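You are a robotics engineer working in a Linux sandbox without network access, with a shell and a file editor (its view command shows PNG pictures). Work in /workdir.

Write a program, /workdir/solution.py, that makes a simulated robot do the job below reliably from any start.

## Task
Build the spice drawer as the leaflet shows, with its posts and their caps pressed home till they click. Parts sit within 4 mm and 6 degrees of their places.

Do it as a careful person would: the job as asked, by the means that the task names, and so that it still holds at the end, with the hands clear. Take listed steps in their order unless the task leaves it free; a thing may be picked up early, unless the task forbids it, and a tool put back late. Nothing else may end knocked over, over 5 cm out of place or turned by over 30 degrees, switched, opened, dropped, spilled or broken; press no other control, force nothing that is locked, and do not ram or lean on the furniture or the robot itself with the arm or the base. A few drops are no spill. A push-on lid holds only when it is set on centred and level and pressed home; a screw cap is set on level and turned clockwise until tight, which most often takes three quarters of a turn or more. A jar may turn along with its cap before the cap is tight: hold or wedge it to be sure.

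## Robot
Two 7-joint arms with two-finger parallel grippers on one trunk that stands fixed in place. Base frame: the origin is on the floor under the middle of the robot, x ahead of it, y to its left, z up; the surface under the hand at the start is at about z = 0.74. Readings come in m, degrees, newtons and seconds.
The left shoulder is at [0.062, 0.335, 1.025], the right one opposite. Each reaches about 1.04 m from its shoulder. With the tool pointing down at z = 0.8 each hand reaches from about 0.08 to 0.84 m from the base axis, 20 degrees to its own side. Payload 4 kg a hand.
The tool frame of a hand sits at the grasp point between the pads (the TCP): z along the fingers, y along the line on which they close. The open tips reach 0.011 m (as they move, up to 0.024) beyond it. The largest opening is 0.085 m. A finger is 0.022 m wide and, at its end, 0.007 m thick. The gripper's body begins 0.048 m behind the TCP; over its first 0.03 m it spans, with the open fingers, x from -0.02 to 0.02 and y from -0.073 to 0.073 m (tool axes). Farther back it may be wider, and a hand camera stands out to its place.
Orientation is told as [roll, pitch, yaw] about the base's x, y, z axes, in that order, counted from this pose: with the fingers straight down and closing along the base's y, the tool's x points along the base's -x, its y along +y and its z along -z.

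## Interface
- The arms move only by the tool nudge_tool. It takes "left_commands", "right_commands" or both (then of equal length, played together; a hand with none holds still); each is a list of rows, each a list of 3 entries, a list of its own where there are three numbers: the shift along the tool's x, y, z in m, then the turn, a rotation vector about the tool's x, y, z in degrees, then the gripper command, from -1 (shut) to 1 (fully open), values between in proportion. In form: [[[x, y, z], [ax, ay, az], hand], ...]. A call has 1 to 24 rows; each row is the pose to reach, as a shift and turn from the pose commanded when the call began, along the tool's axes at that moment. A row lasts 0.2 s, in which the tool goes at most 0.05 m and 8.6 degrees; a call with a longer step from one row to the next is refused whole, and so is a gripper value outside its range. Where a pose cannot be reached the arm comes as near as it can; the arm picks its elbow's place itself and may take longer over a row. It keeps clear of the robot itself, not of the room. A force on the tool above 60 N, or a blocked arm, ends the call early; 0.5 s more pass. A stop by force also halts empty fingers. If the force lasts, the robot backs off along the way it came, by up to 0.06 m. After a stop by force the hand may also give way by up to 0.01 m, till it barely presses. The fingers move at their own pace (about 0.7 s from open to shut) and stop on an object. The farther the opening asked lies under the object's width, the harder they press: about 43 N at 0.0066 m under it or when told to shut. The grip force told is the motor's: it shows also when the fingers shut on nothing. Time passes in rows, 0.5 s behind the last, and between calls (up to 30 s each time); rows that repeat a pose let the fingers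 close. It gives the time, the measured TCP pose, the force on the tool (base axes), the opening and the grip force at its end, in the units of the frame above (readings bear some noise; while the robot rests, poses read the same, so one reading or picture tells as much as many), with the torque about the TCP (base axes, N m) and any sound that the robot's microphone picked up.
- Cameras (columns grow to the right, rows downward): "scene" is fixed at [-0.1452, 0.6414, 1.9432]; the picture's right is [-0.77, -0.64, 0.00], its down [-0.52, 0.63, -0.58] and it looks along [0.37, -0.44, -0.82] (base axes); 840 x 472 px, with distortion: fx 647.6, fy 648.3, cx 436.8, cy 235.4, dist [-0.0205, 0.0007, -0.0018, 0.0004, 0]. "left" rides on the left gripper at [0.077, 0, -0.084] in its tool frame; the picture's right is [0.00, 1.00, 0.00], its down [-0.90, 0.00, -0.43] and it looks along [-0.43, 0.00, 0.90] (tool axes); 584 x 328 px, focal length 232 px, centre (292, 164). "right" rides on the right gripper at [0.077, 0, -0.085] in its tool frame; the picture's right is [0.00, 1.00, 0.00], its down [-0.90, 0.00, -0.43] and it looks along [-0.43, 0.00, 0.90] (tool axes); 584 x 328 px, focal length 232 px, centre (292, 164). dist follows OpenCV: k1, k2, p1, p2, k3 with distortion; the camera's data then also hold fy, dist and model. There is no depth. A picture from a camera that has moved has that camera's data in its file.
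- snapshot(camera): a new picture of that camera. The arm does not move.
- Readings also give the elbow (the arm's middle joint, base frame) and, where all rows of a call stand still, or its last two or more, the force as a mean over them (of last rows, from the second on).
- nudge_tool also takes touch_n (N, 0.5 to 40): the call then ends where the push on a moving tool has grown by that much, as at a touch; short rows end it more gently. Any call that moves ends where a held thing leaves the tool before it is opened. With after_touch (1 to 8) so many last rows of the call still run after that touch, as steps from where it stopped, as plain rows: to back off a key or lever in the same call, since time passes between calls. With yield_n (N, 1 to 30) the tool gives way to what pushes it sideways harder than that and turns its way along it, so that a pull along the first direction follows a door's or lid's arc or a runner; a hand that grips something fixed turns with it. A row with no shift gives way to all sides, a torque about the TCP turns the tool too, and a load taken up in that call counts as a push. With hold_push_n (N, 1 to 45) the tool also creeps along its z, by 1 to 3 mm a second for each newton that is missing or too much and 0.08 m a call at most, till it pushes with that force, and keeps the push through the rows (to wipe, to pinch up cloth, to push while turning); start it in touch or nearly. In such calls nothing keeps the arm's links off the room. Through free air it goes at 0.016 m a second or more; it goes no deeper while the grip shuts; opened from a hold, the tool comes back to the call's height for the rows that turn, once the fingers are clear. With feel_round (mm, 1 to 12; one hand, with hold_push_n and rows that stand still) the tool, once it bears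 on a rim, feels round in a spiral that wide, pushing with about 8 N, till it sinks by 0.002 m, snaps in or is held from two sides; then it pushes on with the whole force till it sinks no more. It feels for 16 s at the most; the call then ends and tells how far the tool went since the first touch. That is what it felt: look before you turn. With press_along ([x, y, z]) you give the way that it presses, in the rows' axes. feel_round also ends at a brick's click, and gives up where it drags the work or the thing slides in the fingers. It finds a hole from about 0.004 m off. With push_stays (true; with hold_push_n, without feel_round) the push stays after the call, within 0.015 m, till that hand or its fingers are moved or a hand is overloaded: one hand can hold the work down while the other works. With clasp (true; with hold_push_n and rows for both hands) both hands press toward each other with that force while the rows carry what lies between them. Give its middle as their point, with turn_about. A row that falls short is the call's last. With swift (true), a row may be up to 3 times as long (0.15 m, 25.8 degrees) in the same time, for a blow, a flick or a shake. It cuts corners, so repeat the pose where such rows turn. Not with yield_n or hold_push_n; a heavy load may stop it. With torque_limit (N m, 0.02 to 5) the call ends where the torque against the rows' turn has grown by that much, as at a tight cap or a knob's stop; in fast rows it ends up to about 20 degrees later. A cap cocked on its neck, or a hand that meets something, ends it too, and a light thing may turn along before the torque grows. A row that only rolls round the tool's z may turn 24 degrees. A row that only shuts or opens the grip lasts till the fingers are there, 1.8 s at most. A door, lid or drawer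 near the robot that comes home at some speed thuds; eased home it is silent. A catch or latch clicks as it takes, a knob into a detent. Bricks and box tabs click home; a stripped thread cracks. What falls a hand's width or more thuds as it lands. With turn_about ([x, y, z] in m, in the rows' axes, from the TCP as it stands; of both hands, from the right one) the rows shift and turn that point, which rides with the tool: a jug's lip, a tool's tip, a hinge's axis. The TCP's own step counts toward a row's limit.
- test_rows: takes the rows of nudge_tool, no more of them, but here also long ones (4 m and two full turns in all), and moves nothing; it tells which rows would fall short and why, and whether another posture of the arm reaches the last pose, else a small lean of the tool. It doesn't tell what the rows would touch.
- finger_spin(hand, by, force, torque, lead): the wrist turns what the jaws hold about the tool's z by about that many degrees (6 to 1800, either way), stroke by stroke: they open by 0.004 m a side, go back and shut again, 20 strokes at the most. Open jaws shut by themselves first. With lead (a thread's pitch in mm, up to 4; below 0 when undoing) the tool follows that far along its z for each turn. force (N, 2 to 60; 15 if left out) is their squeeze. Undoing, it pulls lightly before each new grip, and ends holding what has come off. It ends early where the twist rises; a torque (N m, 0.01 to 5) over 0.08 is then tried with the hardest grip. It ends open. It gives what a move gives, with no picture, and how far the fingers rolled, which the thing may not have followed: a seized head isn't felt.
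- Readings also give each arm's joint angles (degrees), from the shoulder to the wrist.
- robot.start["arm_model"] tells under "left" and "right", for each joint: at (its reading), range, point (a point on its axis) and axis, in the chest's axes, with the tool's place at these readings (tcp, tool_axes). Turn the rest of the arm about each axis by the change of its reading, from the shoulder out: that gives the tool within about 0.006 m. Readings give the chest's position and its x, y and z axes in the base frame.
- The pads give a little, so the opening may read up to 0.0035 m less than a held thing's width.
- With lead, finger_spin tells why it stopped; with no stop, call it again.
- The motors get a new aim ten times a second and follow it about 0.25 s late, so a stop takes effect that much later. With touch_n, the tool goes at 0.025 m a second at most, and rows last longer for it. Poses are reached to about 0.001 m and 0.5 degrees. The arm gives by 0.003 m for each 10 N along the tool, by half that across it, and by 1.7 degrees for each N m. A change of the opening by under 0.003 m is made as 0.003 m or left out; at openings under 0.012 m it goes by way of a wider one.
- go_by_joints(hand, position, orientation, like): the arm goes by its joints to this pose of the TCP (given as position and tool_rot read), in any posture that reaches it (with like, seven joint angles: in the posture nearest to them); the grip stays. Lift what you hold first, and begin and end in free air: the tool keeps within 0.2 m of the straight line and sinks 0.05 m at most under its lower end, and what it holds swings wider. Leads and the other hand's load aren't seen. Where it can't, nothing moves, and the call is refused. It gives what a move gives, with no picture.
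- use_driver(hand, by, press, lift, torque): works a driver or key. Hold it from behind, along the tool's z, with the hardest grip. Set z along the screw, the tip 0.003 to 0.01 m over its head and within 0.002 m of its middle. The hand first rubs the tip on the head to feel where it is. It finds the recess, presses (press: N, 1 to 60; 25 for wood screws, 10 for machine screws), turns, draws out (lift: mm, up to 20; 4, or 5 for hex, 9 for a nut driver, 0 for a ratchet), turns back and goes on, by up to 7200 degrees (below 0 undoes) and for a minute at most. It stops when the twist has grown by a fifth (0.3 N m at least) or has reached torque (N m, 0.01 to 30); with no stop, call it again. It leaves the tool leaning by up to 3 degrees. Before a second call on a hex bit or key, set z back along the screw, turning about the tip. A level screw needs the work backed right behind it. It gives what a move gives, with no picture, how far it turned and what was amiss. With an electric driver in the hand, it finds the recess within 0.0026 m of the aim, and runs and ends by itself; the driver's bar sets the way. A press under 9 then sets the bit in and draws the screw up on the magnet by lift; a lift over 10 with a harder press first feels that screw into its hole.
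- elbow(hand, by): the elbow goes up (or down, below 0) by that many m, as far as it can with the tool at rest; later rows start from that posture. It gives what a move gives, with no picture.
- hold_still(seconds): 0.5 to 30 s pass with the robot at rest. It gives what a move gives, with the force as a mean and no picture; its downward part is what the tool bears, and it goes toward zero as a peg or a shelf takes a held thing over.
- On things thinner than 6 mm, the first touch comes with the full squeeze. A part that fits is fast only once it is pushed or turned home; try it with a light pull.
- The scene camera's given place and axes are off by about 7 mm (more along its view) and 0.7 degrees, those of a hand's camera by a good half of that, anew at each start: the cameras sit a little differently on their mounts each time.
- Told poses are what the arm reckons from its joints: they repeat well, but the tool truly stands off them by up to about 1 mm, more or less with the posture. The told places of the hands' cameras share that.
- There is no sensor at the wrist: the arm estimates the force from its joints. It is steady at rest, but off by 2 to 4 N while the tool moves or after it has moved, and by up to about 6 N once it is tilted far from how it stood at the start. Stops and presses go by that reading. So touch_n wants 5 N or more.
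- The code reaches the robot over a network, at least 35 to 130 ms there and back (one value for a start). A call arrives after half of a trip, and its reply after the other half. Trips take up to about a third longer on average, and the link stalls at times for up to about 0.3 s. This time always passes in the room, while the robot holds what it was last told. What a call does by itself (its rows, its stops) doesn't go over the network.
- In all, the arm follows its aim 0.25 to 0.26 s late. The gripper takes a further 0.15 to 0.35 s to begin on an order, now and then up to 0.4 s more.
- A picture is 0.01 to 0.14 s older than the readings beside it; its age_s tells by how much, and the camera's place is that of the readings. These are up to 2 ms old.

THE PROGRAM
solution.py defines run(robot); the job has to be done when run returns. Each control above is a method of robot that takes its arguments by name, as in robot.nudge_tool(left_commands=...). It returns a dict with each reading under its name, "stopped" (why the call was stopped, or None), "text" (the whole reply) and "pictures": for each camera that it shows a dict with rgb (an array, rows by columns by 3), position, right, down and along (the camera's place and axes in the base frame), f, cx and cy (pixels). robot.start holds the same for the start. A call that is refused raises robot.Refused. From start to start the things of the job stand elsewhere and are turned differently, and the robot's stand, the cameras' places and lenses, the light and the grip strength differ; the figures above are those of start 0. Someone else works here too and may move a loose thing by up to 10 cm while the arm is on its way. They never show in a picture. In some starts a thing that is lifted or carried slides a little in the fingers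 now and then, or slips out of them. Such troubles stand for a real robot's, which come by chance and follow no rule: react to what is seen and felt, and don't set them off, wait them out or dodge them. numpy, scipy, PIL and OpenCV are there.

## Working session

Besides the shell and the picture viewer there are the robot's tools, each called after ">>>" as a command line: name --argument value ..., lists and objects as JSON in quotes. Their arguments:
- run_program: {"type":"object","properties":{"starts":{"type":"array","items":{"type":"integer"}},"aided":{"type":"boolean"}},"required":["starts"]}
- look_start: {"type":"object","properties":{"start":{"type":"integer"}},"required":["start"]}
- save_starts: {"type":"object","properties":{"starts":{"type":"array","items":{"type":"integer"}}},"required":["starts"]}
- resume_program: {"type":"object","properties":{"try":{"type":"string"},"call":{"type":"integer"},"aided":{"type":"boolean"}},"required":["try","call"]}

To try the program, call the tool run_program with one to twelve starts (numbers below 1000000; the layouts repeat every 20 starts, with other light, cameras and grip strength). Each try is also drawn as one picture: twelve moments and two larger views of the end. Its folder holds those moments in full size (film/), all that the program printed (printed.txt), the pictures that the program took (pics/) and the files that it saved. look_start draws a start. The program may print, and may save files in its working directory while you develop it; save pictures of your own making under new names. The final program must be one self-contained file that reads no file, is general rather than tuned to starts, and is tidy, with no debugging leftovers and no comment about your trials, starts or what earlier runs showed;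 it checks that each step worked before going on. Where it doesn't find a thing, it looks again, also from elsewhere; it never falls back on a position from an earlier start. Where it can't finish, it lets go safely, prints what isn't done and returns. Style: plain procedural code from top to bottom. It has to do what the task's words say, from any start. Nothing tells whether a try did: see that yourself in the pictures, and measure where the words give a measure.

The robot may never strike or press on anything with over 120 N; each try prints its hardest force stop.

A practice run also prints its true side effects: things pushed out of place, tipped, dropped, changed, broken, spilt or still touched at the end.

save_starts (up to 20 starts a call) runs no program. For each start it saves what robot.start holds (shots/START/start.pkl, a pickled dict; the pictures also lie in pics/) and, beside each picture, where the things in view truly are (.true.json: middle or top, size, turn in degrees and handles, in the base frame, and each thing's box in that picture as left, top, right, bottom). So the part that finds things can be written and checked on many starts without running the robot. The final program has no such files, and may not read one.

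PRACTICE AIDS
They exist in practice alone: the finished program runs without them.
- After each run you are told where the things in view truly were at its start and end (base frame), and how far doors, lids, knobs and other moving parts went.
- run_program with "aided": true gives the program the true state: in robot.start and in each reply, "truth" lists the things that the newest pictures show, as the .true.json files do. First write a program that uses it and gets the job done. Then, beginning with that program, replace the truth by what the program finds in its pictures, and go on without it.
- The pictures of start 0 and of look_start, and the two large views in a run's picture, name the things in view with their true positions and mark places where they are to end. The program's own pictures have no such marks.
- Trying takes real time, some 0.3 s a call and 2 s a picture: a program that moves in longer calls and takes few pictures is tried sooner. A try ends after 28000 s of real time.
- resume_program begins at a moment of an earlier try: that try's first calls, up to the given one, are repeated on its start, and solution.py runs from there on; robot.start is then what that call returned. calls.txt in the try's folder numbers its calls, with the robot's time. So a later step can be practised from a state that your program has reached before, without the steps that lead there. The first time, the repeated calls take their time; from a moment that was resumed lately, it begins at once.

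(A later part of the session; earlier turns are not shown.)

```bash
cd /workdir; cat src/e_planning.py
```

```text
# ---------------------------------------------------------------- planning

SAFE_Z = 0.87  # above everything that stands on the table
CAP_SEAT = 82


def slot(x, y, z=0, yaw=0):
    return flat_pose(x * MM, y * MM, z * MM, yaw)


STEPS = [  # the leaflet's steps, with the places in the bottom's frame; the front is at -y
    ("post", [slot(a * HOLE_X, b * HOLE_Y) for a, b in CORNERS]),
    ("front", [slot(0, -HOLE_Y)]),
    ("back", [slot(0, HOLE_Y, yaw=180)]),
    ("side", [slot(a * HOLE_X, 0, yaw=90) for a in (-1, 1)]),
    ("short divider", [slot(a * PITCH, 0, yaw=90) for a in (-1, 0, 1)]),
    ("long divider", [slot(0, 0)]),
    ("long rail", [slot(0, b * HOLE_Y, 66) for b in (-1, 1)]),
    ("short rail", [slot(a * HOLE_X, 0, 66, 90) for a in (-1, 1)]),
    ("cap", [slot(a * HOLE_X, b * HOLE_Y, CAP_SEAT) for a, b in CORNERS]),
]


def turns_alike(kind):
    """The turns about the vertical that leave a part as it is."""
    count = {"post": 4, "cap": 4, "front": 1, "back": 1}.get(kind, 2)
    return [pose(turn=(0, 0, 360 * index / count)) for index in range(count)]


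def cloud_below(points):
    """The points and all below them: what a hand can meet that comes from above."""
    drops = np.arange(0, points[:, 2].max() - TABLE_Z, 8 * MM)
    cloud = (points - drops[:, None, None] * [0, 0, 1]).reshape(-1, 3)
    return cloud[cloud[:, 2] > TABLE_Z]


def obstacles(parts):
    clouds = [cloud_below(transform(part.place, part.shape.outline)) for part in parts]
    return np.vstack([np.zeros((0, 3)), *clouds, *world.fixed])


def rack_under(part):
    """Points on the rack that holds a post or panel."""
    half = part.shape.high[0] / MM
    rack = [box(21, 21, (0, 22))] if part.kind == "post" else [
        box(half - 20, 20, (0, 4)), *(box((a * (half - 46), a * (half - 30)), 20, (0, 24)) for a in (-1, 1))]
    foot = flat_pose(*part.place[:2, 3], TABLE_Z, yaw_of(part.place))
    return cloud_below(transform(foot, box_edges(rack, shares_for_touching)[0]))


def clearance(tool, opening, cloud):
    points = transform(inverse(tool), cloud)
    points = points[(np.abs(points[:, :2]) < [0.125, 0.095]).all(1) & (points[:, 2] < 0.04)]
    return box_distance(points, hand_boxes(opening)).min() if len(points) else 0.015


def lowest_of_hand(tool, opening):
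    corners = box_edges(hand_boxes(opening), lambda length: np.arange(2.0))[0]
    return transform(tool, corners)[:, 2].min()


def aloft(tool, grasp):
    """The tool raised until the part in its grasp is above everything else."""
    return raised(tool, SAFE_Z - transform(tool @ inverse(grasp.tool), grasp.shape.outline)[:, 2].min())


def grasps_on(part):
    """Ways to take a part from above: the tool in the part's frame, the width, and a cost."""
    axes = [part.place[:3, index] for index in range(3) if abs(part.place[2, index]) < 0.7]
    body = np.array([part.shape.low, part.shape.high])
    if part.kind in ("front", "back"):
        body = LONG_WALL
    corners = transform(part.place, body)
    middle, (floor, top) = corners.mean(0), sorted(corners[:, 2])
    grasps = []
    for along, across in (axes, axes[::-1]):
        length, width = (abs((corners[1] - corners[0]) @ axis) for axis in (along, across))
        if width > 0.07:
            continue
        offsets = [each for each in (0, 32.5, -32.5, 55, -55) if abs(each) * MM < 0.3 * length]
        depths = [34] if part.kind == "post" else [24, 17] if top - floor > 0.04 else [24]
        for way, offset, depth, tilt in product((along, -along), offsets, depths, range(-45, 56, 10)):
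            lean = np.radians(tilt)
            tip = max(top - depth * MM, floor + 2 * MM + FINGER_HALF_WIDTH * abs(np.sin(lean)))
            forward = offset * MM + np.tan(lean) * (top - tip) / 2
            tool = tool_pose([*(middle + forward * way)[:2], tip], np.degrees(np.arctan2(*way[1::-1])), tilt)
            tool = inverse(part.place) @ tool @ pose((0, 0, -finger_reach(width)))
            cost = ((offset - 20 * (length > 0.15)) / 70) ** 2 + (depths[0] - depth) / 20
            grasps.append(SimpleNamespace(tool=tool, width=width, cost=cost, shape=part.shape))
    return grasps


def pose_cost(hand, tool, grasp, best_tilt):
    """How awkward it is for the arm to bring the tool down to this pose."""
    tilt = np.degrees(np.arctan2(tool[2, 0], -tool[2, 2]))
    if abs(tilt) > 60 or abs(tool[2, 1]) > 0.3:
        return np.inf
    strain = strain_at(hand, tool)
    if np.isfinite(strain):
        strain = max(strain, strain_at(hand, aloft(tool, grasp)))
    return strain + ((tilt - best_tilt) / 35) ** 2 + max(-tilt, 0) / 10


def room_for(tool, grasp, cloud):
    """The opening with which the hand fits in here, and a cost for a tight fit."""
    for margin in (8 * MM, 4 * MM):
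        gap = clearance(tool, grasp.width + 2 * margin, cloud)
        if gap > 3 * MM:
            return grasp.width + 2 * margin, max(1 - gap / (10 * MM), 0) + (8 * MM - margin) / (4 * MM)
    return None, np.inf


def fingers_fit(grasp):
    """Whether nothing but the pads meets the part itself."""
    own = transform(inverse(grasp.tool), grasp.shape.outline)
    distances = box_distance(own, hand_boxes(grasp.width + MM))
    return distances[:, :2].min() > 0 and distances[:, 2:].min() > 0.4 * MM


def leaning(tool, width, lean):
    """The tool rolled about the finger tips; the fingers right the part as they close."""
    tips = pose((0, 0, finger_reach(width)))
    return raised(tool @ tips @ pose(turn=(lean, 0, 0)) @ inverse(tips),
                  (width / 2 + 15 * MM) * abs(np.sin(np.radians(lean))))


def pick_options(part):
    """The grasps that the arms can reach, each with its hand."""
    options = []
    leans = (0, -12, 12) if "rail" in part.kind else (0,)
    for hand, grasp, lean in product(HANDS, grasps_on(part), leans):
        source = leaning(part.place @ grasp.tool, grasp.width, lean)
        cost = grasp.cost + abs(lean) / 3 + pose_cost(hand, source, grasp, 10)
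        if cost < 12:
            options.append(SimpleNamespace(hand=hand, grasp=grasp, lean=lean, source=source, cost=cost))
    return options


def plan_move(part, target, cloud, options=None):
    """The cheapest way for one hand to take a part to the target, or None."""
    best_tilt = 10 if part.kind in ("post", "cap") else 22
    plans = []
    for option, turn in product(pick_options(part) if options is None else options, turns_alike(part.kind)):
        tool = target @ turn @ option.grasp.tool
        cost = option.cost + pose_cost(option.hand, tool, option.grasp, best_tilt)
        if cost < 14:
            cost += gap_between(option.source, tool)[1] / 360
            plans.append(SimpleNamespace(**{**vars(option), "cost": cost}, turn=turn))
    best = None
    for plan in sorted(plans, key=lambda plan: plan.cost):
        if best and plan.cost > best.cost:
            break
        if not fingers_fit(plan.grasp):
            continue
        plan.opening, at_source = room_for(plan.source, plan.grasp, cloud)
        if plan.opening:
            plan.release, at_target = room_for(target @ plan.turn @ plan.grasp.tool, plan.grasp, cloud)
            plan.cost += at_source + at_target
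            if plan.release and (not best or plan.cost < best.cost):
                best = plan
    return best


def loose(kind=None):
    return [part for part in world.parts if not part.built and kind in (None, part.kind)]


def all_but(part):
    return [other for other in world.parts if other is not part]


def best_plan(part, targets, cloud):
    options = pick_options(part)
    plans = [plan for target in targets if (plan := plan_move(part, target, cloud, options))]
    return min(plans, key=lambda plan: plan.cost, default=None)


def cost_later(part):
    """What it will cost to build a part in, once the steps before it are done."""
    order = [kind for kind, _ in STEPS]
    step = order.index(part.kind)
    others = [new_part(kind, world.site @ place) for kind, places in STEPS[:step] for place in places]
    others += [other for other in loose() if order.index(other.kind) >= step and other is not part]
    bottom = new_part("bottom", world.site)
    own = transform(inverse(world.site) @ part.place, part.shape.outline)
    if box_distance(own, bottom.shape.hull).min() < 8 * MM:
        return np.inf
    targets = [world.site @ place for place in STEPS[step][1]]
    plan = best_plan(part, targets, obstacles([bottom, *others]))
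    return plan.cost if plan else np.inf


def room_under(shape, place):
    """How far the part would be from all that is not bare table."""
    cells = np.int32((transform(place, shape.outline[::5])[:, :2] - world.region[0]) / CELL)
    cells = np.clip(cells, 0, np.array(world.room.shape[::-1]) - 1)
    return world.room[cells[:, 1], cells[:, 0]].min()


def plan_parking(part, targets):
    """A spot on the table that the part can be taken to, and easily on to a target from."""
    cloud = obstacles(all_but(part))
    drawer = [new_part(kind, world.site @ place) for kind, places in STEPS[:1] + STEPS[6:8] for place in places]
    later = np.vstack([cloud, obstacles(drawer)])
    spots = np.argwhere(world.room[::20, ::20] > 0.02)[:, ::-1] * 20 * CELL + world.region[0]
    effort = np.linalg.norm(spots - part.place[:2, 3], axis=1) + np.linalg.norm(
        np.abs(spots) - [0.48, 0.3], axis=1)
    options, best, tried = pick_options(part), None, 0
    for spot, yaw in product(spots[effort.argsort()], range(0, 360 // len(turns_alike(part.kind)), 45)):
        place = flat_pose(*spot, TABLE_Z - part.shape.low[2], yaw)
        near = transform(inverse(place), later[np.linalg.norm(later[:, :2] - spot, axis=1) < 0.2])
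        if room_under(part.shape, place) < 12 * MM or (
                len(near) and box_distance(near, part.shape.hull).min() < 30 * MM):
            continue
        first = plan_move(part, place, cloud, options)
        second = first and best_plan(new_part(part.kind, place), targets, later)
        if second and (not best or first.cost + second.cost < best[0]):
            best = first.cost + second.cost, place, first
        tried += 1
        if tried > 300 or best and best[0] < min(option.cost for option in options) + 1 + tried / 10:
            break
    return best and best[1:]


def choose_site():
    """Where the drawer has to be for all walls to be in reach: as near as can be to where it is."""
    bottom = world.parts[0]
    walls = [(part, pick_options(part), places) for kind, places in STEPS[1:4] for part in loose(kind)[:1]]
    cloud = obstacles([part for part in loose() if part.shape.high[2] > 0.03])
    sites = []
    for pull, turn in sorted(product((0, 15, 30, 44), (0, -5, 5, -10, 10)),
                             key=lambda move: move[0] + 5 * abs(move[1])):
        site = shifted(bottom.place, (-pull * MM, 0, 0)) @ pose(turn=(0, 0, turn))
        if sites and box_distance(transform(inverse(site), cloud), bottom.shape.hull).min() < 8 * MM:
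            continue
        plans = [plan_move(part, site @ place, cloud[:0], options)
                 for part, options, places in walls for place in places]
        costs = [plan.cost if plan else 20 for plan in plans]
        sites.append((sum(costs), site))
        if max(costs, default=0) < 2.5:
            return site
    return min(sites, key=lambda entry: entry[0])[1]
```

```bash
cd /workdir; cat src/f_handling.py src/g_main.py dbg.py; cat off.py
```

```text
# ---------------------------------------------------------------- handling

ENTRY = {  # how far above its seat a part meets what guides it, in mm
    "post": 12, "front": 92, "back": 92, "side": 92, "short divider": 66, "long divider": 66,
    "long rail": 26, "short rail": 26, "cap": 92 - CAP_SEAT}
NUDGES = [(0, 0), (0, 0), (1.5, 0), (-1.5, 0), (0, 1.5), (0, -1.5), (2.5, 2), (-2.5, -2), (2.5, -2), (-2.5, 2)]


def use_hand(hand):
    if world.busy not in (None, hand):
        go_to_rest(world.busy)
    world.busy = hand


def steer(hand, goal, step=0.035, touch=None):
    """Move so that the measured pose gets to the goal, allowing for how it lags the aim now."""
    lag = world.aim[hand] @ inverse(measured(hand))
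    corrected = lag @ goal
    corrected[2, 3] = goal[2, 3]
    return move(hand, corrected, step, touch)


def rise(hand, height):
    """Straight up, until the TCP is at this height."""
    if height > world.aim[hand][2, 3]:
        move(hand, raised(world.aim[hand], height - world.aim[hand][2, 3]), 0.02)


def beside(hand, tool):
    """A pose from which the camera sees the side of what is under the tool."""
    choices = [shifted(tool, side * 0.08 * tool[:3, 1] + [0, 0, 0.02]) for side in (-1, 1)]
    return min(choices, key=lambda choice: min(strain_at(hand, choice), 20) + 5 * choice[0, 3])


def confirm(part, views):
    result = refit(part, views, np.array([8, 5, 0, 4]) * MM)
    debug("  confirm", part.kind, result.share, result.count, (result.place[:3, 3] - part.place[:3, 3]) * 1e3)
    if result.share < 0.4:
        raise Trouble(f"the {part.kind} is not where it was")
    part.place = result.place


def refit_drawer(views, near):
    built = [part for part in world.parts if part.built]
    result = fit([(part.shape, part.place) for part in built], near, views, blockers_but(*built),
                 [5 * MM, 5 * MM, 0, 0, 0, 1.5], [3 * MM, 3 * MM, 1e-5, 1e-3, 1e-3, 1])
    debug("  drawer", result.share, result.count, (result.motion @ near - near)[:3, 3] * 1e3, yaw_of(result.motion))
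    if result.share < 0.35:
        raise Trouble("the drawer is not where it was")
    for part in built:
        part.place = result.motion @ part.place


def check_grip(hand, grasp):
    if not grasp.width - 3.5 * MM < opening_of(hand) < grasp.width + 2 * MM:
        raise Trouble("the fingers do not hold the part")


def pick(part, plan):
    hand, grasp = plan.hand, plan.grasp
    use_hand(hand)
    set_fingers(hand, plan.opening)
    above = aloft(plan.source, grasp)
    views = [look_from(hand, beside(hand, above))]
    confirm(part, views)
    travel(hand, above)
    confirm(part, views + [take_view(hand)])
    source = leaning(part.place @ grasp.tool, grasp.width, plan.lean)
    move(hand, raised(source, above[2, 3] - source[2, 3]))
    if not move(hand, raised(source, 12 * MM), 0.005, touch=9):
        raise Trouble(f"something is in the way of the {part.kind}")
    if not steer(hand, source, 0.003, touch=7):
        move(hand, raised(world.aim[hand], 2.5 * MM + measured(hand)[2, 3] - world.aim[hand][2, 3]))
    set_fingers(hand, SHUT)
    check_grip(hand, grasp)
    miss = inverse(source) @ measured(hand)
    grasp.tool = grasp.tool @ pose(miss[:3, 3] * [1, 0, 1], turn_of(miss) * [0, 1, 0])
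    debug("  gripped", opening_of(hand) * 1e3, miss[:3, 3] * 1e3, turn_of(miss), force_on(hand))
    world.held = part, plan, part.place
    look_at_hold(part, plan)
    rise(hand, above[2, 3])
    check_grip(hand, grasp)


def look_at_hold(part, plan):
    """See how the part sits in the fingers."""
    check_grip(plan.hand, plan.grasp)
    view = take_view(plan.hand)
    part.place = view.tool @ inverse(plan.grasp.tool)
    pads = view.tool @ pose((0, 0, 10 * MM))
    pitch = min(1, 0.05 / part.shape.high.max())
    result = fit([(part.shape, part.place)], pads, [view], [], [2 * MM, MM, 2 * MM, 0, 2 * pitch, 0],
                 [MM, 0.7 * MM, MM, 0.3, pitch, 0.3])
    step = inverse(pads) @ result.motion @ pads
    debug("  hold", result.share, result.count, step[:3, 3] * 1e3, turn_of(step), "doubt", result.doubt[:3] * 1e3, result.doubt[3:])
    part.place = result.motion @ part.place
    plan.grasp.tool = inverse(part.place) @ view.tool
    note("hold", part)
    return view


def lower(hand, seat, entry):
    """Lower the tool to its seat by feel. Tells how far above it the tool has stopped."""
    left = entry
    if steer(hand, raised(seat, entry + 3 * MM), 0.003, touch=7):
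        goal = world.aim[hand] @ inverse(measured(hand)) @ seat
        goal[2, 3] = seat[2, 3] - 4 * MM
        move(hand, raised(goal, 4 * MM + entry + 2 * MM))
        for _ in range(2):
            move(hand, goal, 0.003, touch=6)
            left = measured(hand)[2, 3] - seat[2, 3]
            debug("  lowered", left * 1e3, (measured(hand) - seat)[:2, 3] * 1e3, force_on(hand), world.reading[hand + "_moment"])
            if left < 4 * MM:
                break
    return left


def press(hand):
    """Push straight down, harder and harder, until it clicks."""
    spot = measured(hand)[:3, 3]
    for _ in range(24):
        if world.clicked or force_on(hand)[2] > 50:
            break
        drift = (measured(hand)[:3, 3] - spot) * [1, 1, 0]
        move(hand, shifted(world.aim[hand], -0.7 * drift - [0, 0, 2.5 * MM]))
        debug("  press", (measured(hand)[:3, 3] - spot) * 1e3, force_on(hand), world.clicked)
    move(hand, measured(hand))
    return world.clicked


def let_go(plan):
    hand = plan.hand
    set_fingers(hand, plan.release)
    world.held = None
    rise(hand, aloft(world.aim[hand], plan.grasp)[2, 3])


def insert(part, plan, place):
    """Carry the part to its place in the drawer, and set it in."""
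    hand, entry = plan.hand, ENTRY[part.kind] * MM
    bottom, place = world.parts[0], place @ plan.turn
    travel(hand, aloft(bottom.place @ place @ plan.grasp.tool, plan.grasp))
    refit_drawer([look_at_hold(part, plan)], bottom.place @ place)
    world.clicked = False
    for nudge in NUDGES:
        if not move(hand, raised(bottom.place @ place @ plan.grasp.tool, entry + 10 * MM), 0.005, touch=9):
            raise Trouble(f"something is in the way of the {part.kind}")
        refit_drawer([look_at_hold(part, plan)], bottom.place @ place)
        seat = bottom.place @ place @ pose((*np.array(nudge) * MM, 0)) @ plan.grasp.tool
        left = lower(hand, seat, entry)
        check_grip(hand, plan.grasp)
        if left < max(0.55 * entry, 0) and (part.kind not in ("post", "cap") or press(hand)):
            break
        rise(hand, seat[2, 3] + entry + 10 * MM)
    else:
        raise Trouble(f"the {part.kind} does not go in")
    debug("  seated", (measured(hand) - seat)[:3, 3] * 1e3)
    let_go(plan)
    part.place = bottom.place @ place
    view = look_from(hand, beside(hand, world.aim[hand]))
    refit_drawer([view], part.place)
    result = refit(part, [view], np.array([4, 1, 3, 1]) * MM)
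    miss = inverse(bottom.place @ place) @ result.place
    debug("  placed", part.kind, result.share, result.count, miss[:3, 3] * 1e3, turn_of(miss))
    if result.share < 0.3 or np.linalg.norm(miss[:3, 3]) > 4 * MM:
        raise Trouble(f"the {part.kind} does not sit in its place")
    if part.kind not in ("post", "cap"):
        part.place = bottom.place @ place @ pose((miss[0, 3], 0, 0))
    part.built = True
    note("placed", part)


def set_down(part, plan, place):
    hand, place = plan.hand, place @ plan.turn
    travel(hand, aloft(place @ plan.grasp.tool, plan.grasp))
    look_at_hold(part, plan)
    seat = place @ plan.grasp.tool
    move(hand, raised(seat, world.aim[hand][2, 3] - seat[2, 3]))
    if not move(hand, raised(seat, 8 * MM), 0.005, touch=9):
        raise Trouble("the table is not clear there")
    move(hand, raised(seat, -2 * MM), 0.002, touch=5)
    move(hand, raised(world.aim[hand], measured(hand)[2, 3] - world.aim[hand][2, 3]))
    let_go(plan)
    part.place = place


def park(part, targets):
    found = plan_parking(part, targets)
    if not found:
        raise Trouble(f"the {part.kind} cannot be reached")
    place, plan = found
    debug("park", part.kind, plan.hand, plan.cost, part.place[:2, 3], place[:2, 3], yaw_of(place))
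    pick(part, plan)
    set_down(part, plan, place)


def pull_drawer():
    """Draw the bottom to its site by one of its posts."""
    bottom = world.parts[0]
    posts = [part for part in world.parts if part.built and part.kind == "post"]
    motion = world.site @ inverse(bottom.place)
    plans = [(plan, post) for post in posts
             if (plan := plan_move(post, motion @ post.place, obstacles(all_but(post))))]
    plan, post = min(plans, key=lambda entry: entry[0].cost + 5 * entry[1].place[0, 3])
    hand = plan.hand
    use_hand(hand)
    set_fingers(hand, plan.opening)
    refit_drawer([look_from(hand, aloft(plan.source, plan.grasp))], post.place)
    source = post.place @ plan.grasp.tool
    if not move(hand, source, 0.005, touch=9):
        raise Trouble("something is in the way of the post")
    set_fingers(hand, SHUT)
    start = measured(hand)
    for step in line_to(world.aim[hand], world.site @ inverse(bottom.place) @ source, 0.008):
        move(hand, step, 0.002)
        debug("  pull", (measured(hand) - start)[:3, 3] * 1e3, turn_of(measured(hand) @ inverse(start)), force_on(hand), world.reading[hand + "_moment"])
        if np.linalg.norm(force_on(hand)) > 30:
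            break
    move(hand, measured(hand))
    motion = measured(hand) @ inverse(start)
    moved = motion @ post.place
    motion = flat_pose(*moved[:2, 3], post.place[2, 3], yaw_of(moved)) @ inverse(post.place)
    for part in [bottom, *posts]:
        part.place = motion @ part.place
    let_go(plan)
    refit_drawer([take_view(hand)], post.place)
    world.site = bottom.place


# ---------------------------------------------------------------- the job


def take_stock():
    """Find the bottom, all parts, and what else is on the table."""
    go_to_rest("left")
    views = []
    for hand in HANDS[::-1]:
        place, seen = survey(hand)
        views += seen
    if place[0, 1] < 0:
        place = place @ pose(turn=(0, 0, 180))
    world.parts.append(new_part("bottom", place))
    world.parts[0].built = True
    region = place[:2, 3] + [[-0.32, -0.72], [0.4, 0.72]]
    for kind, count in COUNTS.items():
        floors = [TABLE_Z] if kind in ("long rail", "short rail", "cap") else [TABLE_Z, RACK_Z]
        for part in find_parts(kind, count, views, region, [upright(kind)], floors):
            if part.place[2, 3] + part.shape.low[2] > MAT_Z:
                world.fixed.append(rack_under(part))
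    map_table(views, region)


def clear_site(kinds):
    """Park the parts that the growing drawer would be in the way of."""
    for part in loose():
        distance = box_distance(transform(inverse(world.site) @ part.place, part.shape.outline),
                                SHAPES["bottom"].hull).min()
        if part.kind in kinds and distance < 0.1 and cost_later(part) > 3.5:
            park(part, [world.site @ place for place in dict(STEPS)[part.kind]])


def fitted_place(kind, place):
    """The dividers follow the ribs, wherever the front and the back have come to sit."""
    if "divider" not in kind:
        return place
    into = inverse(world.parts[0].place)
    front, back = ((into @ part.place)[0, 3] for part in world.parts if part.kind in ("front", "back"))
    turn = -np.degrees((back - front) / (2 * HOLE_Y * MM)) * (kind == "short divider")
    return shifted(place, ((front + back) / 2, 0, 0)) @ pose(turn=(0, 0, turn))


def build_in(kind, place):
    place = fitted_place(kind, place)
    target = world.parts[0].place @ place
    plans = [(plan, part) for part in loose(kind)
             if (plan := plan_move(part, target, obstacles(all_but(part))))]
    if not plans:
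        park(loose(kind)[0], [target])
        return build_in(kind, place)
    plan, part = min(plans, key=lambda entry: entry[0].cost + 0.3 * (entry[0].hand != world.busy))
    debug("BUILD", kind, plan.hand, plan.cost, part.place[:2, 3], "to", target[:2, 3], "heading", heading_of(plan.source),
          "tilt", np.degrees(np.arctan2(plan.source[2, 0], -plan.source[2, 2])), plan.grasp.tool[:3, 3] * 1e3, plan.opening, plan.release)
    pick(part, plan)
    insert(part, plan, place)


def start_up(robot):
    vars(world).update(robot=robot, reading=robot.start, clicked=False, parts=[], fixed=[], busy=None, held=None)
    world.aim = {hand: measured(hand) for hand in HANDS}
    world.asked = {hand: WIDE_OPEN for hand in HANDS}
    world.arms = {hand: arm_geometry(robot.start, hand) for hand in HANDS}
    world.camera_fix = {hand: np.eye(4) for hand in HANDS}
    world.white = {hand: np.float32([175, 158, 140]) for hand in HANDS}


def job():
    take_stock()
    world.site = choose_site()
    debug("site", (world.site - world.parts[0].place)[:3, 3], yaw_of(world.site))
    clear_site(list(COUNTS)[1:])
    for kind, places in STEPS:
        if kind == "front" and gap_between(world.site, world.parts[0].place)[0] > 0.01:
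            pull_drawer()
        for place in sorted(places, key=lambda place: -(world.site @ place)[0, 3]):
            build_in(kind, place)
    go_to_rest(world.busy)
import pickle, traceback
LOG=[]
def note(tag,part):
    LOG.append(dict(tag=tag,kind=part.kind,place=part.place.copy(),time=world.reading['time'],n=len(PICS),truth=TRUTH[-1] if TRUTH else None))
PICS=[];TRUTH=[]
def take_view(h):
    r=world.robot.snapshot(camera=h); pic=r['pictures'][h]
    if r.get('truth'): TRUTH.append(r['truth'])
    PICS.append(dict(hand=h,tag='',pic={**pic,'rgb':cv2.imencode('.png',np.uint8(pic['rgb']))[1]},read={k:v for k,v in world.reading.items() if k!='pictures'},truth=r.get('truth'),
       parts=[(p.kind,p.place.copy(),p.built) for p in world.parts],held=world.held and (world.held[0].kind,world.held[1].hand,world.held[1].grasp.tool.copy())))
    return make_view(h,pic)
def run(robot):
    np.set_printoptions(suppress=True,precision=2,linewidth=200)
    import sys
    out=sys.stdout; sys.stdout=open('debug.txt','w'); msg='DONE'
    start_up(robot)
    try: job()
    except Exception as e:
        traceback.print_exc(file=sys.stdout); msg='FAILED '+repr(e)
    sys.stdout.close(); sys.stdout=out
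    print(msg,sum(p.built for p in world.parts))
    pickle.dump(dict(log=PICS,notes=LOG,fix=world.camera_fix,white=world.white,start={k:v for k,v in robot.start.items() if k!='pictures'}),open('log.pkl','wb'))
import pickle,glob,time,sys
from core import *
np.set_printoptions(precision=3,suppress=True,linewidth=170)
def load(d):
    D=pickle.load(open(d+'/log.pkl','rb'))
    world.camera_fix={h:np.eye(4) for h in HANDS}
    world.arms={h:arm_geometry(D['start'],h) for h in HANDS}
    V=[];truth={}
    for e in D['log']:
        world.reading=e['read']; v=make_view(e['hand'],e['pic']); v.tag=e['tag']; V.append(v)
        for t in e['read'].get('truth',[]): truth[(t['name'],tuple(np.round(t['centre'],2)))]=t
    for t in D['start'].get('truth',[]): truth[(t['name'],tuple(np.round(t['centre'],2)))]=t
    for t in layout_truth(int(d.split('start')[-1])): truth[(t['name'],tuple(np.round(t['centre'],2)))]=t
    return V,list(truth.values())
def layout_truth(n):
    import json
    o=[]
    for f in glob.glob(f'shots/{n%20}/**/*.true.json',recursive=True):
        j=json.load(open(f)); o+=j if isinstance(j,list) else j['things']
    return o
KIND={'drawer bottom':'bottom','drawer front':'front','drawer back':'back','drawer side':'side','corner post':'post','post cap':'cap'}
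def tpose(t):
    k=KIND.get(t['name'],t['name']); 
    if k not in SHAPES: k='cap' if 'cap' in k else None
    if k is None: return None,None
    s=SHAPES[k]; P=flat_pose(*t['centre'],t['yaw'])
    return k,P@pose(-(s.low+s.high)/2)
def draw(v,bodies,s=2,blockers=(),col=(0,255,0),im=None):
    if im is None: im=cv2.resize((255*(v.rgb[:,:,::-1]/255)**0.75).astype(np.uint8),None,fx=s,fy=s,interpolation=cv2.INTER_CUBIC)
    if bodies:
        p,d=visible_edges(v,bodies,list(blockers))
        for q in project(v,p)[0]: cv2.circle(im,tuple(int(round(c*16)) for c in ((q+.5)*s-.5)),12,col,-1,cv2.LINE_AA,4)
    return im
from vis0 import tile
```

```bash
cd /workdir; ls runs/011_start60; grep -v "^ *[0-9.]* \(post\|front\|back\|side\|short divider\|long divider\|long rail\|short rail\|cap\) " runs/011_start60/debug.txt | cut -c1-190
```

```text
calls.txt
debug.txt
film
film.png
log.pkl
pics
printed.txt
solution.py
  15.0 bottom 0.878 [0.49 0.   0.76] 89.948
  88.6 right 0.914 [ 0.49 -0.    0.76] 89.976 [-0.99  1.26  0.92]
  95.8 bottom 0.901 [0.48 0.   0.76] 89.948
 169.4 left 0.915 [0.49 0.   0.76] 90.006 [-3.94 -0.76 -1.19]
 169.4 site [0. 0. 0.] -89.994
 169.4 BUILD post right 0.055 [ 0.41 -0.4 ] to [ 0.57 -0.14] heading 90.105 tilt 15.0 [-1.64 -0.   81.11] 0.04 0.04
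 202.7   confirm post 0.588 272 [-0.51 -0.23 -0.  ]
 204.7   confirm post 0.61 502 [ 0.04  0.06 -0.  ]
 214.0   gripped 24.0 [-0.9  -0.    0.08] [0.09 0.3  0.04] [0.2 0.1 0.7]
 214.0   hold 0.669 266 [0.03 0.69 0.11] [0.3  0.12 0.1 ] doubt [0.34 0.06 0.42] [0.12 0.2  0.23]
 220.6   hold 0.646 277 [-0.44 -0.36  0.24] [0.14 0.19 0.15] doubt [0.35 0.06 0.44] [0.14 0.19 0.23]
 220.6   drawer 1.0 85 [ 0.72 -0.95  0.  ] -0.134
 225.5   hold 0.71 276 [0.29 0.22 0.22] [-0.01 -0.09  0.03] doubt [0.33 0.06 0.42] [0.12 0.19 0.23]
 225.5   drawer 1.0 58 [ 0.07  0.5  -0.  ] 0.066
 229.9   lowered 0.413 [ 0.03 -0.09] [-1.1  0.2  1.4] [-0.19 -0.12  0.12]
 230.7   press [ 0.2  0.1 -0.1] [-1.8  0.   4.5] False
 231.5   press [ 0.1  0.1 -0.2] [-2.4 -0.1  9. ] False
 232.3   press [ 0.1  0.1 -0.2] [-3.2 -0.5 12.5] False
 233.1   press [ 0.2  0.2 -0.3] [-4.5 -1.1 17.5] False
 233.9   press [ 0.2  0.3 -0.3] [-5.6 -1.5 21.1] False
 234.7   press [ 0.   0.  -1.4] [-6.5 -2.1 24.8] True
 235.5   seated [-0.07 -0.09 -0.99]
 240.3   drawer 0.956 68 [-0.07 -0.32  0.  ] 0.012
 240.3   placed post 0.59 268 [ 0.12 -0.09  0.06] [ 0.   0.  -0.6]
 240.3 BUILD post right 0.056 [ 0.41 -0.34] to [0.57 0.14] heading 89.636 tilt 15.0 [-1.64  0.   81.11] 0.04 0.04
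 246.6   confirm post 0.607 272 [ 0.02 -0.11 -0.  ]
 248.8   confirm post 0.614 508 [-0.22  0.15  0.  ]
 257.8   gripped 24.0 [-0.04  0.01 -0.52] [0.08 0.   0.06] [-0.9 -0.2  0.2]
 257.8   hold 0.657 265 [0.04 0.99 0.14] [0.36 0.1  0.12] doubt [0.36 0.06 0.43] [0.13 0.21 0.24]
 267.1   hold 0.615 275 [-0.31 -0.22  0.29] [ 0.09 -0.06  0.12] doubt [0.36 0.06 0.43] [0.13 0.19 0.23]
 267.1   drawer 0.91 100 [-0.08  0.31 -0.  ] 0.179
 272.1   hold 0.683 271 [ 0.13  0.01 -0.59] [-0.07  0.01  0.05] doubt [0.34 0.06 0.42] [0.13 0.17 0.23]
 272.1   drawer 0.95 80 [ 0.11  0.14 -0.  ] -0.125
 275.9   lowered 9.926 [ 0.35 -0.06] [-2.   0.7  0.9] [-0.14 -0.15  0.07]
 277.2   lowered 9.326 [ 0.45 -0.06] [-1.3  1.2  0.5] [-0.19 -0.09  0.04]
 278.8   hold 0.671 280 [-0.53 -1.12  0.98] [-0.04 -0.03  0.04] doubt [0.33 0.06 0.41] [0.13 0.17 0.23]
 278.8   drawer 0.889 81 [-0.01 -0.05 -0.  ] -0.018
 282.4   lowered 8.642 [-0.95  0.44] [ 0.5 -0.5 -0.5] [0.06 0.23 0.2 ]
 283.7   lowered 8.842 [-0.95  0.34] [ 0.3 -0.9  0.1] [0.04 0.23 0.16]
 285.3   hold 0.651 275 [ 0.35  0.99 -0.31] [ 0.07 -0.11  0.04] doubt [0.34 0.06 0.42] [0.13 0.17 0.23]
 285.3   drawer 0.963 81 [ 0.   -0.11 -0.  ] -0.015
 289.0   lowered 10.145 [-0.26  0.03] [ 0.6 -0.4 -0.9] [-0.06  0.24  0.06]
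 290.3   lowered 9.645 [ 0.34 -0.07] [ 1.  -0.2 -0.8] [-0.09  0.21  0.11]
 291.9   hold 0.681 276 [ 0.27  0.05 -0.16] [-0.1  -0.4   0.08] doubt [0.33 0.06 0.42] [0.14 0.17 0.23]
 291.9   drawer 0.91 78 [ 0.18  0.27 -0.  ] 0.014
 296.8   lowered 0.594 [-0.9   0.04] [-1.1 -1.1  1.5] [0.29 0.06 0.1 ]
 297.6   press [ 0.   0.1 -0.1] [-1.5 -1.6  4. ] False
 298.4   press [ 0.2  0.  -0.2] [-2.8 -2.   7.8] False
 299.2   press [ 0.2  0.3 -0.2] [-3.  -3.2 10.4] False
 300.1   press [ 0.2  0.4 -0.3] [-4.  -3.1 13.5] False
 300.9   press [ 0.2  0.3 -0.3] [-4.5 -3.4 15.7] False
 301.7   press [ 0.2  0.5 -0.3] [-5.  -4.  18.2] False
 302.6   press [ 0.6  1.2 -0.6] [-6.  -4.7 21.8] False
 303.4   press [ 0.4  0.9 -0.7] [-5.3 -3.2 23.4] False
 304.2   press [ 0.5  0.8 -1.5] [-5.2 -3.5 26.1] True
 305.0   seated [-0.4   0.74 -0.91]
 309.8   drawer 0.961 76 [-0.36 -0.27 -0.  ] -0.049
 309.8   placed post 0.599 267 [ 0.15  0.2  -0.12] [-0.   -0.   -0.46]
 309.8 BUILD post left 0.056 [ 0.41 -0.22] to [ 0.4  -0.14] heading -89.734 tilt 5.0 [ 0.6  -0.   81.84] 0.04 0.04
 332.2   confirm post 0.701 254 [-0.46 -0.2  -0.  ]
 333.6   confirm post 0.635 523 [-0.11 -0.04  0.  ]
 342.8   gripped 24.0 [0.15 0.21 0.05] [ 0.02 -0.1  -0.23] [-1.1 -1.  -0.8]
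 342.8   hold 0.676 256 [-0.08 -0.29  0.32] [-0.07  0.14 -0.01] doubt [0.38 0.07 0.43] [0.13 0.22 0.25]
 346.7   hold 0.652 273 [-0.2   0.04  0.47] [-0.09 -0.16 -0.02] doubt [0.37 0.07 0.42] [0.12 0.21 0.24]
 346.7   drawer 0.743 374 [-0.5  -0.25  0.  ] 0.154
 351.8   hold 0.646 271 [ 0.01 -0.34 -0.29] [-0.06  0.23  0.02] doubt [0.38 0.06 0.43] [0.11 0.21 0.23]
 351.8   drawer 0.869 191 [0.04 0.36 0.  ] -0.119
 356.1   lowered 0.775 [-0.31  0.58] [-0.6 -0.6 -0.1] [ 0.15 -0.13 -0.02]
 356.9   press [ 0.1 -0.1 -0.1] [-1.   0.   3.1] False
 357.7   press [ 0.3 -0.4 -0.2] [-1.7  1.2  7.7] False
 358.5   press [ 0.2 -0.4 -0.2] [-1.6  1.4 10.6] False
 359.3   press [ 0.4 -0.5 -0.3] [-2.2  2.6 15.3] False
 360.1   press [ 0.3 -0.5 -0.4] [-2.2  2.6 18.2] False
 360.9   press [ 0.2  0.  -1.5] [-2.7  4.2 20.9] True
 361.8   seated [-0.11  0.68 -0.72]
 366.2   drawer 0.622 325 [-0.11 -0.3  -0.  ] 0.06
 366.2   placed post 0.729 251 [ 0.21  0.03 -0.3 ] [-0.   -0.    0.35]
 366.2 BUILD post right 0.06 [ 0.41 -0.28] to [0.4  0.14] heading 90.868 tilt 5.0 [-0.6   0.   81.84] 0.04 0.04
 382.2   confirm post 0.606 254 [ 0.4  -0.52  0.  ]
 384.3   confirm post 0.57 565 [-0.39  0.23  0.  ]
 393.4   gripped 24.0 [-0.13  0.08  0.33] [-0.2  -0.2  -0.01] [-1.2 -0.6  2.1]
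 393.4   hold 0.623 273 [ 0.01  0.89 -0.04] [0.33 0.24 0.17] doubt [0.36 0.06 0.41] [0.12 0.22 0.23]
 401.7   hold 0.644 270 [-0.65 -0.44  0.45] [ 0.03 -0.14  0.09] doubt [0.37 0.06 0.43] [0.11 0.2  0.23]
 401.7   drawer 0.751 425 [ 0.62 -0.26 -0.  ] -0.08
 406.7   hold 0.631 268 [-0.33  0.14 -0.16] [0.05 0.21 0.06] doubt [0.37 0.06 0.42] [0.12 0.21 0.24]
 406.7   drawer 0.849 179 [0.17 0.57 0.  ] -0.166
 410.9   lowered 0.679 [-0.4  -0.14] [-1.2  1.  -0.3] [-0.09 -0.17  0.  ]
 411.7   press [0.1 0.2 0. ] [-1.6  0.4  3. ] False
 412.5   press [ 0.2  0.3 -0.1] [-2.3 -0.8  7.7] False
 413.3   press [ 0.2  0.2 -0.2] [-2.3 -1.4 10.7] False
 414.1   press [ 0.2  0.2 -0.2] [-2.9 -2.3 14.9] False
 415.0   press [ 0.3  0.4 -0.3] [-3.3 -2.6 18. ] False
 415.8   press [ 0.3 -0.3 -1.4] [-3.5 -6.5 20.4] True
 416.6   seated [-0.1  -0.44 -0.72]
 421.3   drawer 0.65 329 [ 0.37 -0.17 -0.  ] 0.137
 421.3   placed post 0.727 249 [ 0.23 -0.16 -0.28] [0.   0.   0.01]
 421.3 BUILD front left 0.358 [0.47 0.23] to [ 0.4 -0. ] heading 0.067 tilt 15.0 [29.44  0.   65.42] 0.022 0.022
 443.3   confirm front 0.638 188 [-0.92 -0.02 -0.  ]
 445.0   confirm front 0.687 351 [-0.01 -0.12 -0.  ]
 454.2   gripped 6.0 [ 1.27 -0.14 -2.33] [0.27 0.1  0.13] [-1.3 -0.5  7.2]
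 454.2   hold 0.845 58 [-0.06  0.1   0.71] [-0.03 -0.   -0.08] doubt [0.21 0.17 0.54] [0.21 0.32 0.16]
 463.4   hold 0.763 59 [-0.17 -0.4  -0.11] [ 0.01 -0.1  -0.05] doubt [0.22 0.17 0.51] [0.22 0.3  0.17]
 463.4   drawer 0.697 419 [-0.59  0.1   0.  ] 0.043
 464.7   hold 0.759 58 [-0.19 -0.15 -0.41] [-0.01 -0.06 -0.02] doubt [0.22 0.18 0.51] [0.22 0.31 0.18]
 464.7   drawer 0.683 439 [-0.16 -0.08  0.  ] 0.017
 475.0   lowered -0.391 [-0.65 -0.61] [-0.6  0.5 -0.6] [-0.06 -0.03  0.1 ]
 475.0   seated [-0.65 -0.61 -0.39]
 479.9   drawer 0.725 539 [-0.3 -0.1  0. ] 0.051
 479.9   placed front 0.714 56 [ 0.29 -0.03 -3.02] [-0.    0.    0.18]
 479.9 BUILD back left 0.36 [0.47 0.28] to [ 0.57 -0.  ] heading -0.034 tilt 15.0 [-29.44  -0.    65.42] 0.022 0.022
 487.1   confirm back 0.741 197 [-0.57  0.11 -0.  ]
 488.7   confirm back 0.762 361 [ 0.05 -0.15 -0.  ]
 497.7   gripped 6.0 [-0.16 -0.22 -0.02] [ 0.    0.   -0.01] [ 0.1 -0.5  1. ]
 497.7   hold 0.823 62 [-0.32  0.03  0.18] [-0.11 -0.05 -0.07] doubt [0.43 0.16 0.79] [0.2  0.37 0.14]
 507.3   hold 0.766 64 [-0.64 -0.64  0.96] [-0.   -0.04  0.14] doubt [0.43 0.15 0.82] [0.19 0.38 0.13]
 507.3   drawer 0.747 624 [-0.1   0.09 -0.  ] 0.028
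 508.5   hold 0.8 65 [-0.45  0.15  1.02] [ 0.09 -0.03 -0.04] doubt [0.42 0.15 0.8 ] [0.19 0.37 0.14]
 508.5   drawer 0.713 642 [ 0.14  0.02 -0.  ] -0.01
 518.3   lowered -2.451 [0.39 0.55] [-1.7  0.3  2.8] [-0.18 -0.18  0.02]
 518.3   seated [ 0.39  0.55 -2.45]
 523.0   drawer 0.67 684 [-0.11 -0.27 -0.  ] -0.026
 523.0   placed back 0.628 183 [ 0.77 -1.14 -0.22] [-0.   -0.   -0.22]
 523.0 BUILD side left 0.214 [ 0.55 -0.21] to [ 0.48 -0.14] heading -0.071 tilt 15.0 [-3.06 -0.   65.42] 0.022 0.022
 532.3   confirm side 0.879 58 [-0.71  0.16 -0.  ]
 534.3   confirm side 0.861 122 [-0.04 -0.2  -0.  ]
 543.5   gripped 6.0 [ 0.76 -0.14  0.12] [-0.14 -0.2  -0.24] [-0.5  0.8  0.3]
 543.5   hold 0.745 47 [-0.1   0.38 -0.03] [-0.11  0.05  0.06] doubt [0.24 0.15 0.97] [0.2  0.61 0.15]
 548.0   hold 0.78 41 [-0.24 -0.36 -0.07] [-0.03  0.01  0.04] doubt [0.24 0.2  0.98] [0.2  0.62 0.18]
 548.0   drawer 0.618 774 [ 0.39 -0.31  0.  ] -0.005
 549.3   hold 0.8 40 [ 0.05 -0.14 -0.06] [-0.12  0.02  0.04] doubt [0.24 0.17 0.98] [0.2  0.62 0.17]
 549.3   drawer 0.622 720 [ 0.1  -0.69  0.  ] -0.041
 555.4   lowered 50.474 [-0.53  0.77] [ 0.7  2.5 -2.2] [-0.21  0.08 -0.23]
 558.5   lowered 21.774 [-0.13  0.96] [-1.1  3.4 -1. ] [-0.12 -0.04 -0.24]
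 558.5   seated [-0.13  0.96 21.77]
 563.0   drawer 0.625 1072 [-0.13  1.12  0.  ] 0.042
 563.0   placed side 1.0 30 [ 1.46 -0.29 -3.  ] [-0.    0.   -0.12]
 563.0 BUILD side right 0.107 [ 0.55 -0.26] to [0.49 0.14] heading -0.15 tilt 15.0 [29.44 -0.   65.42] 0.022 0.022
 584.9   confirm side 0.803 61 [-0.19 -0.35 -0.  ]
 586.5   confirm side 0.781 105 [-0.09 -0.08  0.  ]
 595.7   gripped 6.0 [-0.3   0.03 -0.06] [ 0.03  0.   -0.12] [3.1 0.  1.9]
 595.7   hold 0.667 21 [-0.04  0.59 -0.75] [ 0.   -0.06  0.  ] doubt [0.45 0.18 0.96] [0.29 0.49 0.23]
 603.0   hold 0.706 17 [ 1.24 -0.01 -1.96] [-0.01  0.01  0.02] doubt [0.4  0.18 0.96] [0.29 0.62 0.24]
 603.0   drawer 0.702 650 [ 1.66  0.19 -0.  ] -0.156
 604.4   hold 0.75 20 [-0.37 -0.21  0.8 ] [ 0.    0.07 -0.05] doubt [0.35 0.18 0.95] [0.29 0.36 0.23]
 604.4   drawer 0.664 536 [-0.3  -0.04  0.  ] 0.125
 614.6   lowered 2.054 [0.46 0.46] [-0.2 -0.1  1.3] [-0.01  0.13 -0.15]
 614.6   seated [0.46 0.46 2.05]
 619.1   drawer 0.671 808 [-0.67 -0.08 -0.  ] 0.002
 619.1   placed side 0.889 36 [-0.67  0.98 -0.21] [ 0.    0.   -0.25]
 619.1 BUILD short divider right 0.181 [ 0.55 -0.35] to [ 0.49 -0.07] heading -0.025 tilt 15.0 [29.45 -0.   57.4 ] 0.021 0.021
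 626.5   confirm short divider 0.784 102 [-0.64 -0.3  -0.  ]
 628.2   confirm short divider 0.773 176 [ 0.04  0.12 -0.  ]
 637.4   gripped 4.8 [-0.55  0.24 -0.05] [0.15 0.   0.19] [ 1.   1.7 -1. ]
 637.4   hold 0.71 31 [-0.58  0.7   2.  ] [-0.    0.03  0.05] doubt [0.33 0.19 0.42] [0.3  0.58 0.24]
 643.4   hold 0.719 32 [-0.48 -0.11  0.12] [ 0.   -0.01 -0.04] doubt [0.32 0.15 0.45] [0.29 0.58 0.2 ]
 643.4   drawer 0.69 809 [-0.2   0.08  0.  ] -0.002
 645.7   hold 0.727 33 [ 0.25 -0.02  0.43] [ 0.01 -0.07 -0.03] doubt [0.33 0.16 0.42] [0.3  0.58 0.21]
 645.7   drawer 0.665 594 [ 0.13 -0.02  0.  ] -0.15
 654.1   lowered -2.573 [-0.28 -0.17] [-0.9 -1.3  4.3] [ 0.16 -0.04  0.13]
 654.1   seated [-0.28 -0.17 -2.57]
 658.5   drawer 0.729 783 [0.23 0.02 0.  ] 0.072
 658.5   placed short divider 0.833 78 [-1.54 -0.31 -0.25] [-0.    0.    0.45]
 658.5 BUILD short divider right 0.107 [ 0.55 -0.3 ] to [0.49 0.  ] heading -0.058 tilt 15.0 [29.45  0.   57.4 ] 0.021 0.021
 665.5   confirm short divider 0.725 102 [-0.43 -0.29 -0.  ]
 667.2   confirm short divider 0.728 162 [-0.02 -0.06  0.  ]
 676.6   gripped 4.8 [0.15 0.03 0.04] [-0.01 -0.    0.03] [ 0.4 -0.5  1.1]
 676.6   hold 0.758 33 [-0.73  0.58  1.98] [ 0.01 -0.01 -0.01] doubt [0.33 0.16 0.51] [0.3  0.58 0.21]
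 682.8   hold 0.655 29 [-0.09  0.08 -0.26] [ 0.   -0.05  0.  ] doubt [0.34 0.17 0.48] [0.3  0.58 0.23]
 682.8   drawer 0.732 792 [-0.4  -0.22  0.  ] 0.05
 685.2   hold 0.697 33 [ 0.42  0.26 -0.03] [ 0.   -0.01 -0.07] doubt [0.33 0.16 0.44] [0.3  0.58 0.22]
 685.2   drawer 0.664 740 [-0.14 -0.06  0.  ] 0.066
 692.9   lowered -1.739 [ 0.41 -0.05] [-2.1 -0.9  4.4] [-0.17 -0.31 -0.05]
 692.9   seated [ 0.41 -0.05 -1.74]
 697.8   drawer 0.679 960 [ 0.38  0.36 -0.  ] -0.043
 697.8   placed short divider 0.833 78 [-1.49  0.1  -0.32] [-0.    0.    0.43]
 697.8 BUILD short divider right 0.112 [ 0.55 -0.4 ] to [0.49 0.07] heading -0.018 tilt 15.0 [29.45 -0.   57.4 ] 0.021 0.021
 705.8   confirm short divider 0.804 102 [-0.27 -0.09 -0.  ]
 707.5   confirm short divider 0.752 165 [ 0.03  0.15 -0.  ]
 716.5   gripped 4.8 [0.68 0.04 0.18] [ 0.07 -0.1   0.1 ] [-0.2  1.8  0.4]
 716.5   hold 0.767 30 [-0.58  0.99  2.04] [ 0.01  0.   -0.03] doubt [0.35 0.17 0.43] [0.3  0.58 0.23]
 724.7   hold 0.733 30 [ 0.27 -0.27 -0.24] [ 0.01 -0.09 -0.08] doubt [0.37 0.16 0.49] [0.3  0.58 0.22]
 724.7   drawer 0.696 929 [-0.2  -0.02 -0.  ] 0.033
 727.1   hold 0.633 30 [ 1.01  0.33 -0.66] [ 0.01 -0.06 -0.07] doubt [0.34 0.17 0.45] [0.3  0.58 0.23]
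 727.1   drawer 0.656 716 [ 0.01 -0.09 -0.  ] 0.061
 734.8   lowered -1.317 [ 0.6  -0.07] [ 0.9 -0.6  3.8] [ 0.07  0.12 -0.04]
 734.8   seated [ 0.6  -0.07 -1.32]
 739.7   drawer 0.652 1047 [ 0.36 -0.01 -0.  ] 0.001
 739.7   placed short divider 0.691 55 [ 1.11 -0.14 -2.88] [-0.  0. -0.]
 739.7 BUILD long divider left 0.398 [0.47 0.33] to [0.49 0.  ] heading 0.025 tilt 15.0 [29.45 -0.   57.4 ] 0.021 0.021
 762.0   confirm long divider 0.826 109 [ 0.14 -0.16 -0.  ]
 763.8   confirm long divider 0.833 246 [-0.09  0.21  0.  ]
 772.8   gripped 4.8 [-0.57  0.05  0.05] [-0.21  0.3   0.03] [-0.4 -0.7 -0.9]
 772.8   hold 0.844 45 [0.96 0.12 1.03] [-0.03 -0.    0.  ] doubt [0.99 0.17 0.98] [0.19 0.38 0.15]
 781.7   hold 0.864 44 [ 0.97 -0.64  0.94] [-0.09  0.76  0.03] doubt [0.99 0.19 0.98] [0.17 0.38 0.16]
 781.7   drawer 0.695 857 [-0.86  0.14  0.  ] -0.127
 783.9   hold 0.977 44 [-0.48 -0.39 -0.11] [-0.05  0.01  0.03] doubt [0.99 0.17 0.98] [0.17 0.38 0.14]
 783.9   drawer 0.671 788 [0.02 0.08 0.  ] 0.041
 788.9   lowered 46.546 [ 0.18 -0.54] [-1.4 -1.2 -1.4] [ 0.14 -0.18 -0.05]
 790.9   lowered 33.546 [0.48 0.26] [ 0.2 -0.2  1.1] [ 0.    0.05 -0.05]
 790.9   seated [ 0.48  0.26 33.55]
 794.8   drawer 0.616 1074 [-0.09 -0.    0.  ] 0.013
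 794.8   placed long divider 0.19 84 [ 0.42 -0.54  3.15] [-0.    0.   -1.02]
Traceback (most recent call last):
  File "solution.py", line 1359, in run
    try: job()
         ~~~^^
  File "solution.py", line 1339, in job
    build_in(kind, place)
    ~~~~~~~~^^^^^^^^^^^^^
  File "solution.py", line 1318, in build_in
    insert(part, plan, place)
    ~~~~~~^^^^^^^^^^^^^^^^^^^
  File "solution.py", line 1200, in insert
    raise Trouble(f"the {part.kind} does not sit in its place")
<run_path>.Trouble: the long divider does not sit in its place
```

```bash
cd /workdir; grep -v "^ *[0-9.]* \(post\|front\|back\|side\|short divider\|long divider\|long rail\|short rail\|cap\) " runs/011_start61/debug.txt | cut -c1-190; tail -12 runs/011_start61/calls.txt | cut -c1-300
```

```text
  11.7 bottom 1.011 [0.55 0.04 0.76] 65.305
  81.8 right 0.951 [0.55 0.04 0.76] 65.266 [-0.46 -0.68  2.96]
  89.2 bottom 1.021 [0.55 0.04 0.76] 65.305
 158.5 left 0.993 [0.55 0.04 0.76] 65.219 [ 2.4   2.   -0.74]
 158.5 site [0. 0. 0.] -114.781
 158.5 BUILD post left 0.129 [ 0.46 -0.23] to [0.69 0.13] heading -90.401 tilt 5.0 [ 0.6  -0.   81.84] 0.04 0.04
 201.4   confirm post 0.654 254 [-0.64 -0.68 -0.  ]
 203.2   confirm post 0.578 564 [ 0.12  0.05 -0.  ]
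 212.8   gripped 23.9 [-0.38 -0.42  0.2 ] [-0.08  0.1  -0.26] [-1.8  0.2  0.4]
 212.8   hold 0.674 267 [-0.38  0.74 -0.03] [ 0.07  0.16 -0.1 ] doubt [0.36 0.07 0.43] [0.12 0.22 0.24]
Traceback (most recent call last):
  File "solution.py", line 1359, in run
    try: job()
         ~~~^^
  File "solution.py", line 1339, in job
    build_in(kind, place)
    ~~~~~~~~^^^^^^^^^^^^^
  File "solution.py", line 1317, in build_in
    pick(part, plan)
    ~~~~^^^^^^^^^^^^
  File "solution.py", line 1116, in pick
    check_grip(hand, grasp)
    ~~~~~~~~~~^^^^^^^^^^^^^
  File "solution.py", line 1090, in check_grip
    raise Trouble("the fingers do not hold the part")
<run_path>.Trouble: the fingers do not hold the part
91 195.8 s go_by_joints
92 198.9 s go_by_joints
93 201.4 s go_by_joints
94 201.5 s snapshot
95 203.2 s go_by_joints
96 203.5 s snapshot
97 204.4 s nudge_tool
98 209.8 s nudge_tool
99 211.4 s nudge_tool
100 212.8 s nudge_tool
101 213.0 s snapshot
102 214.5 s nudge_tool
```

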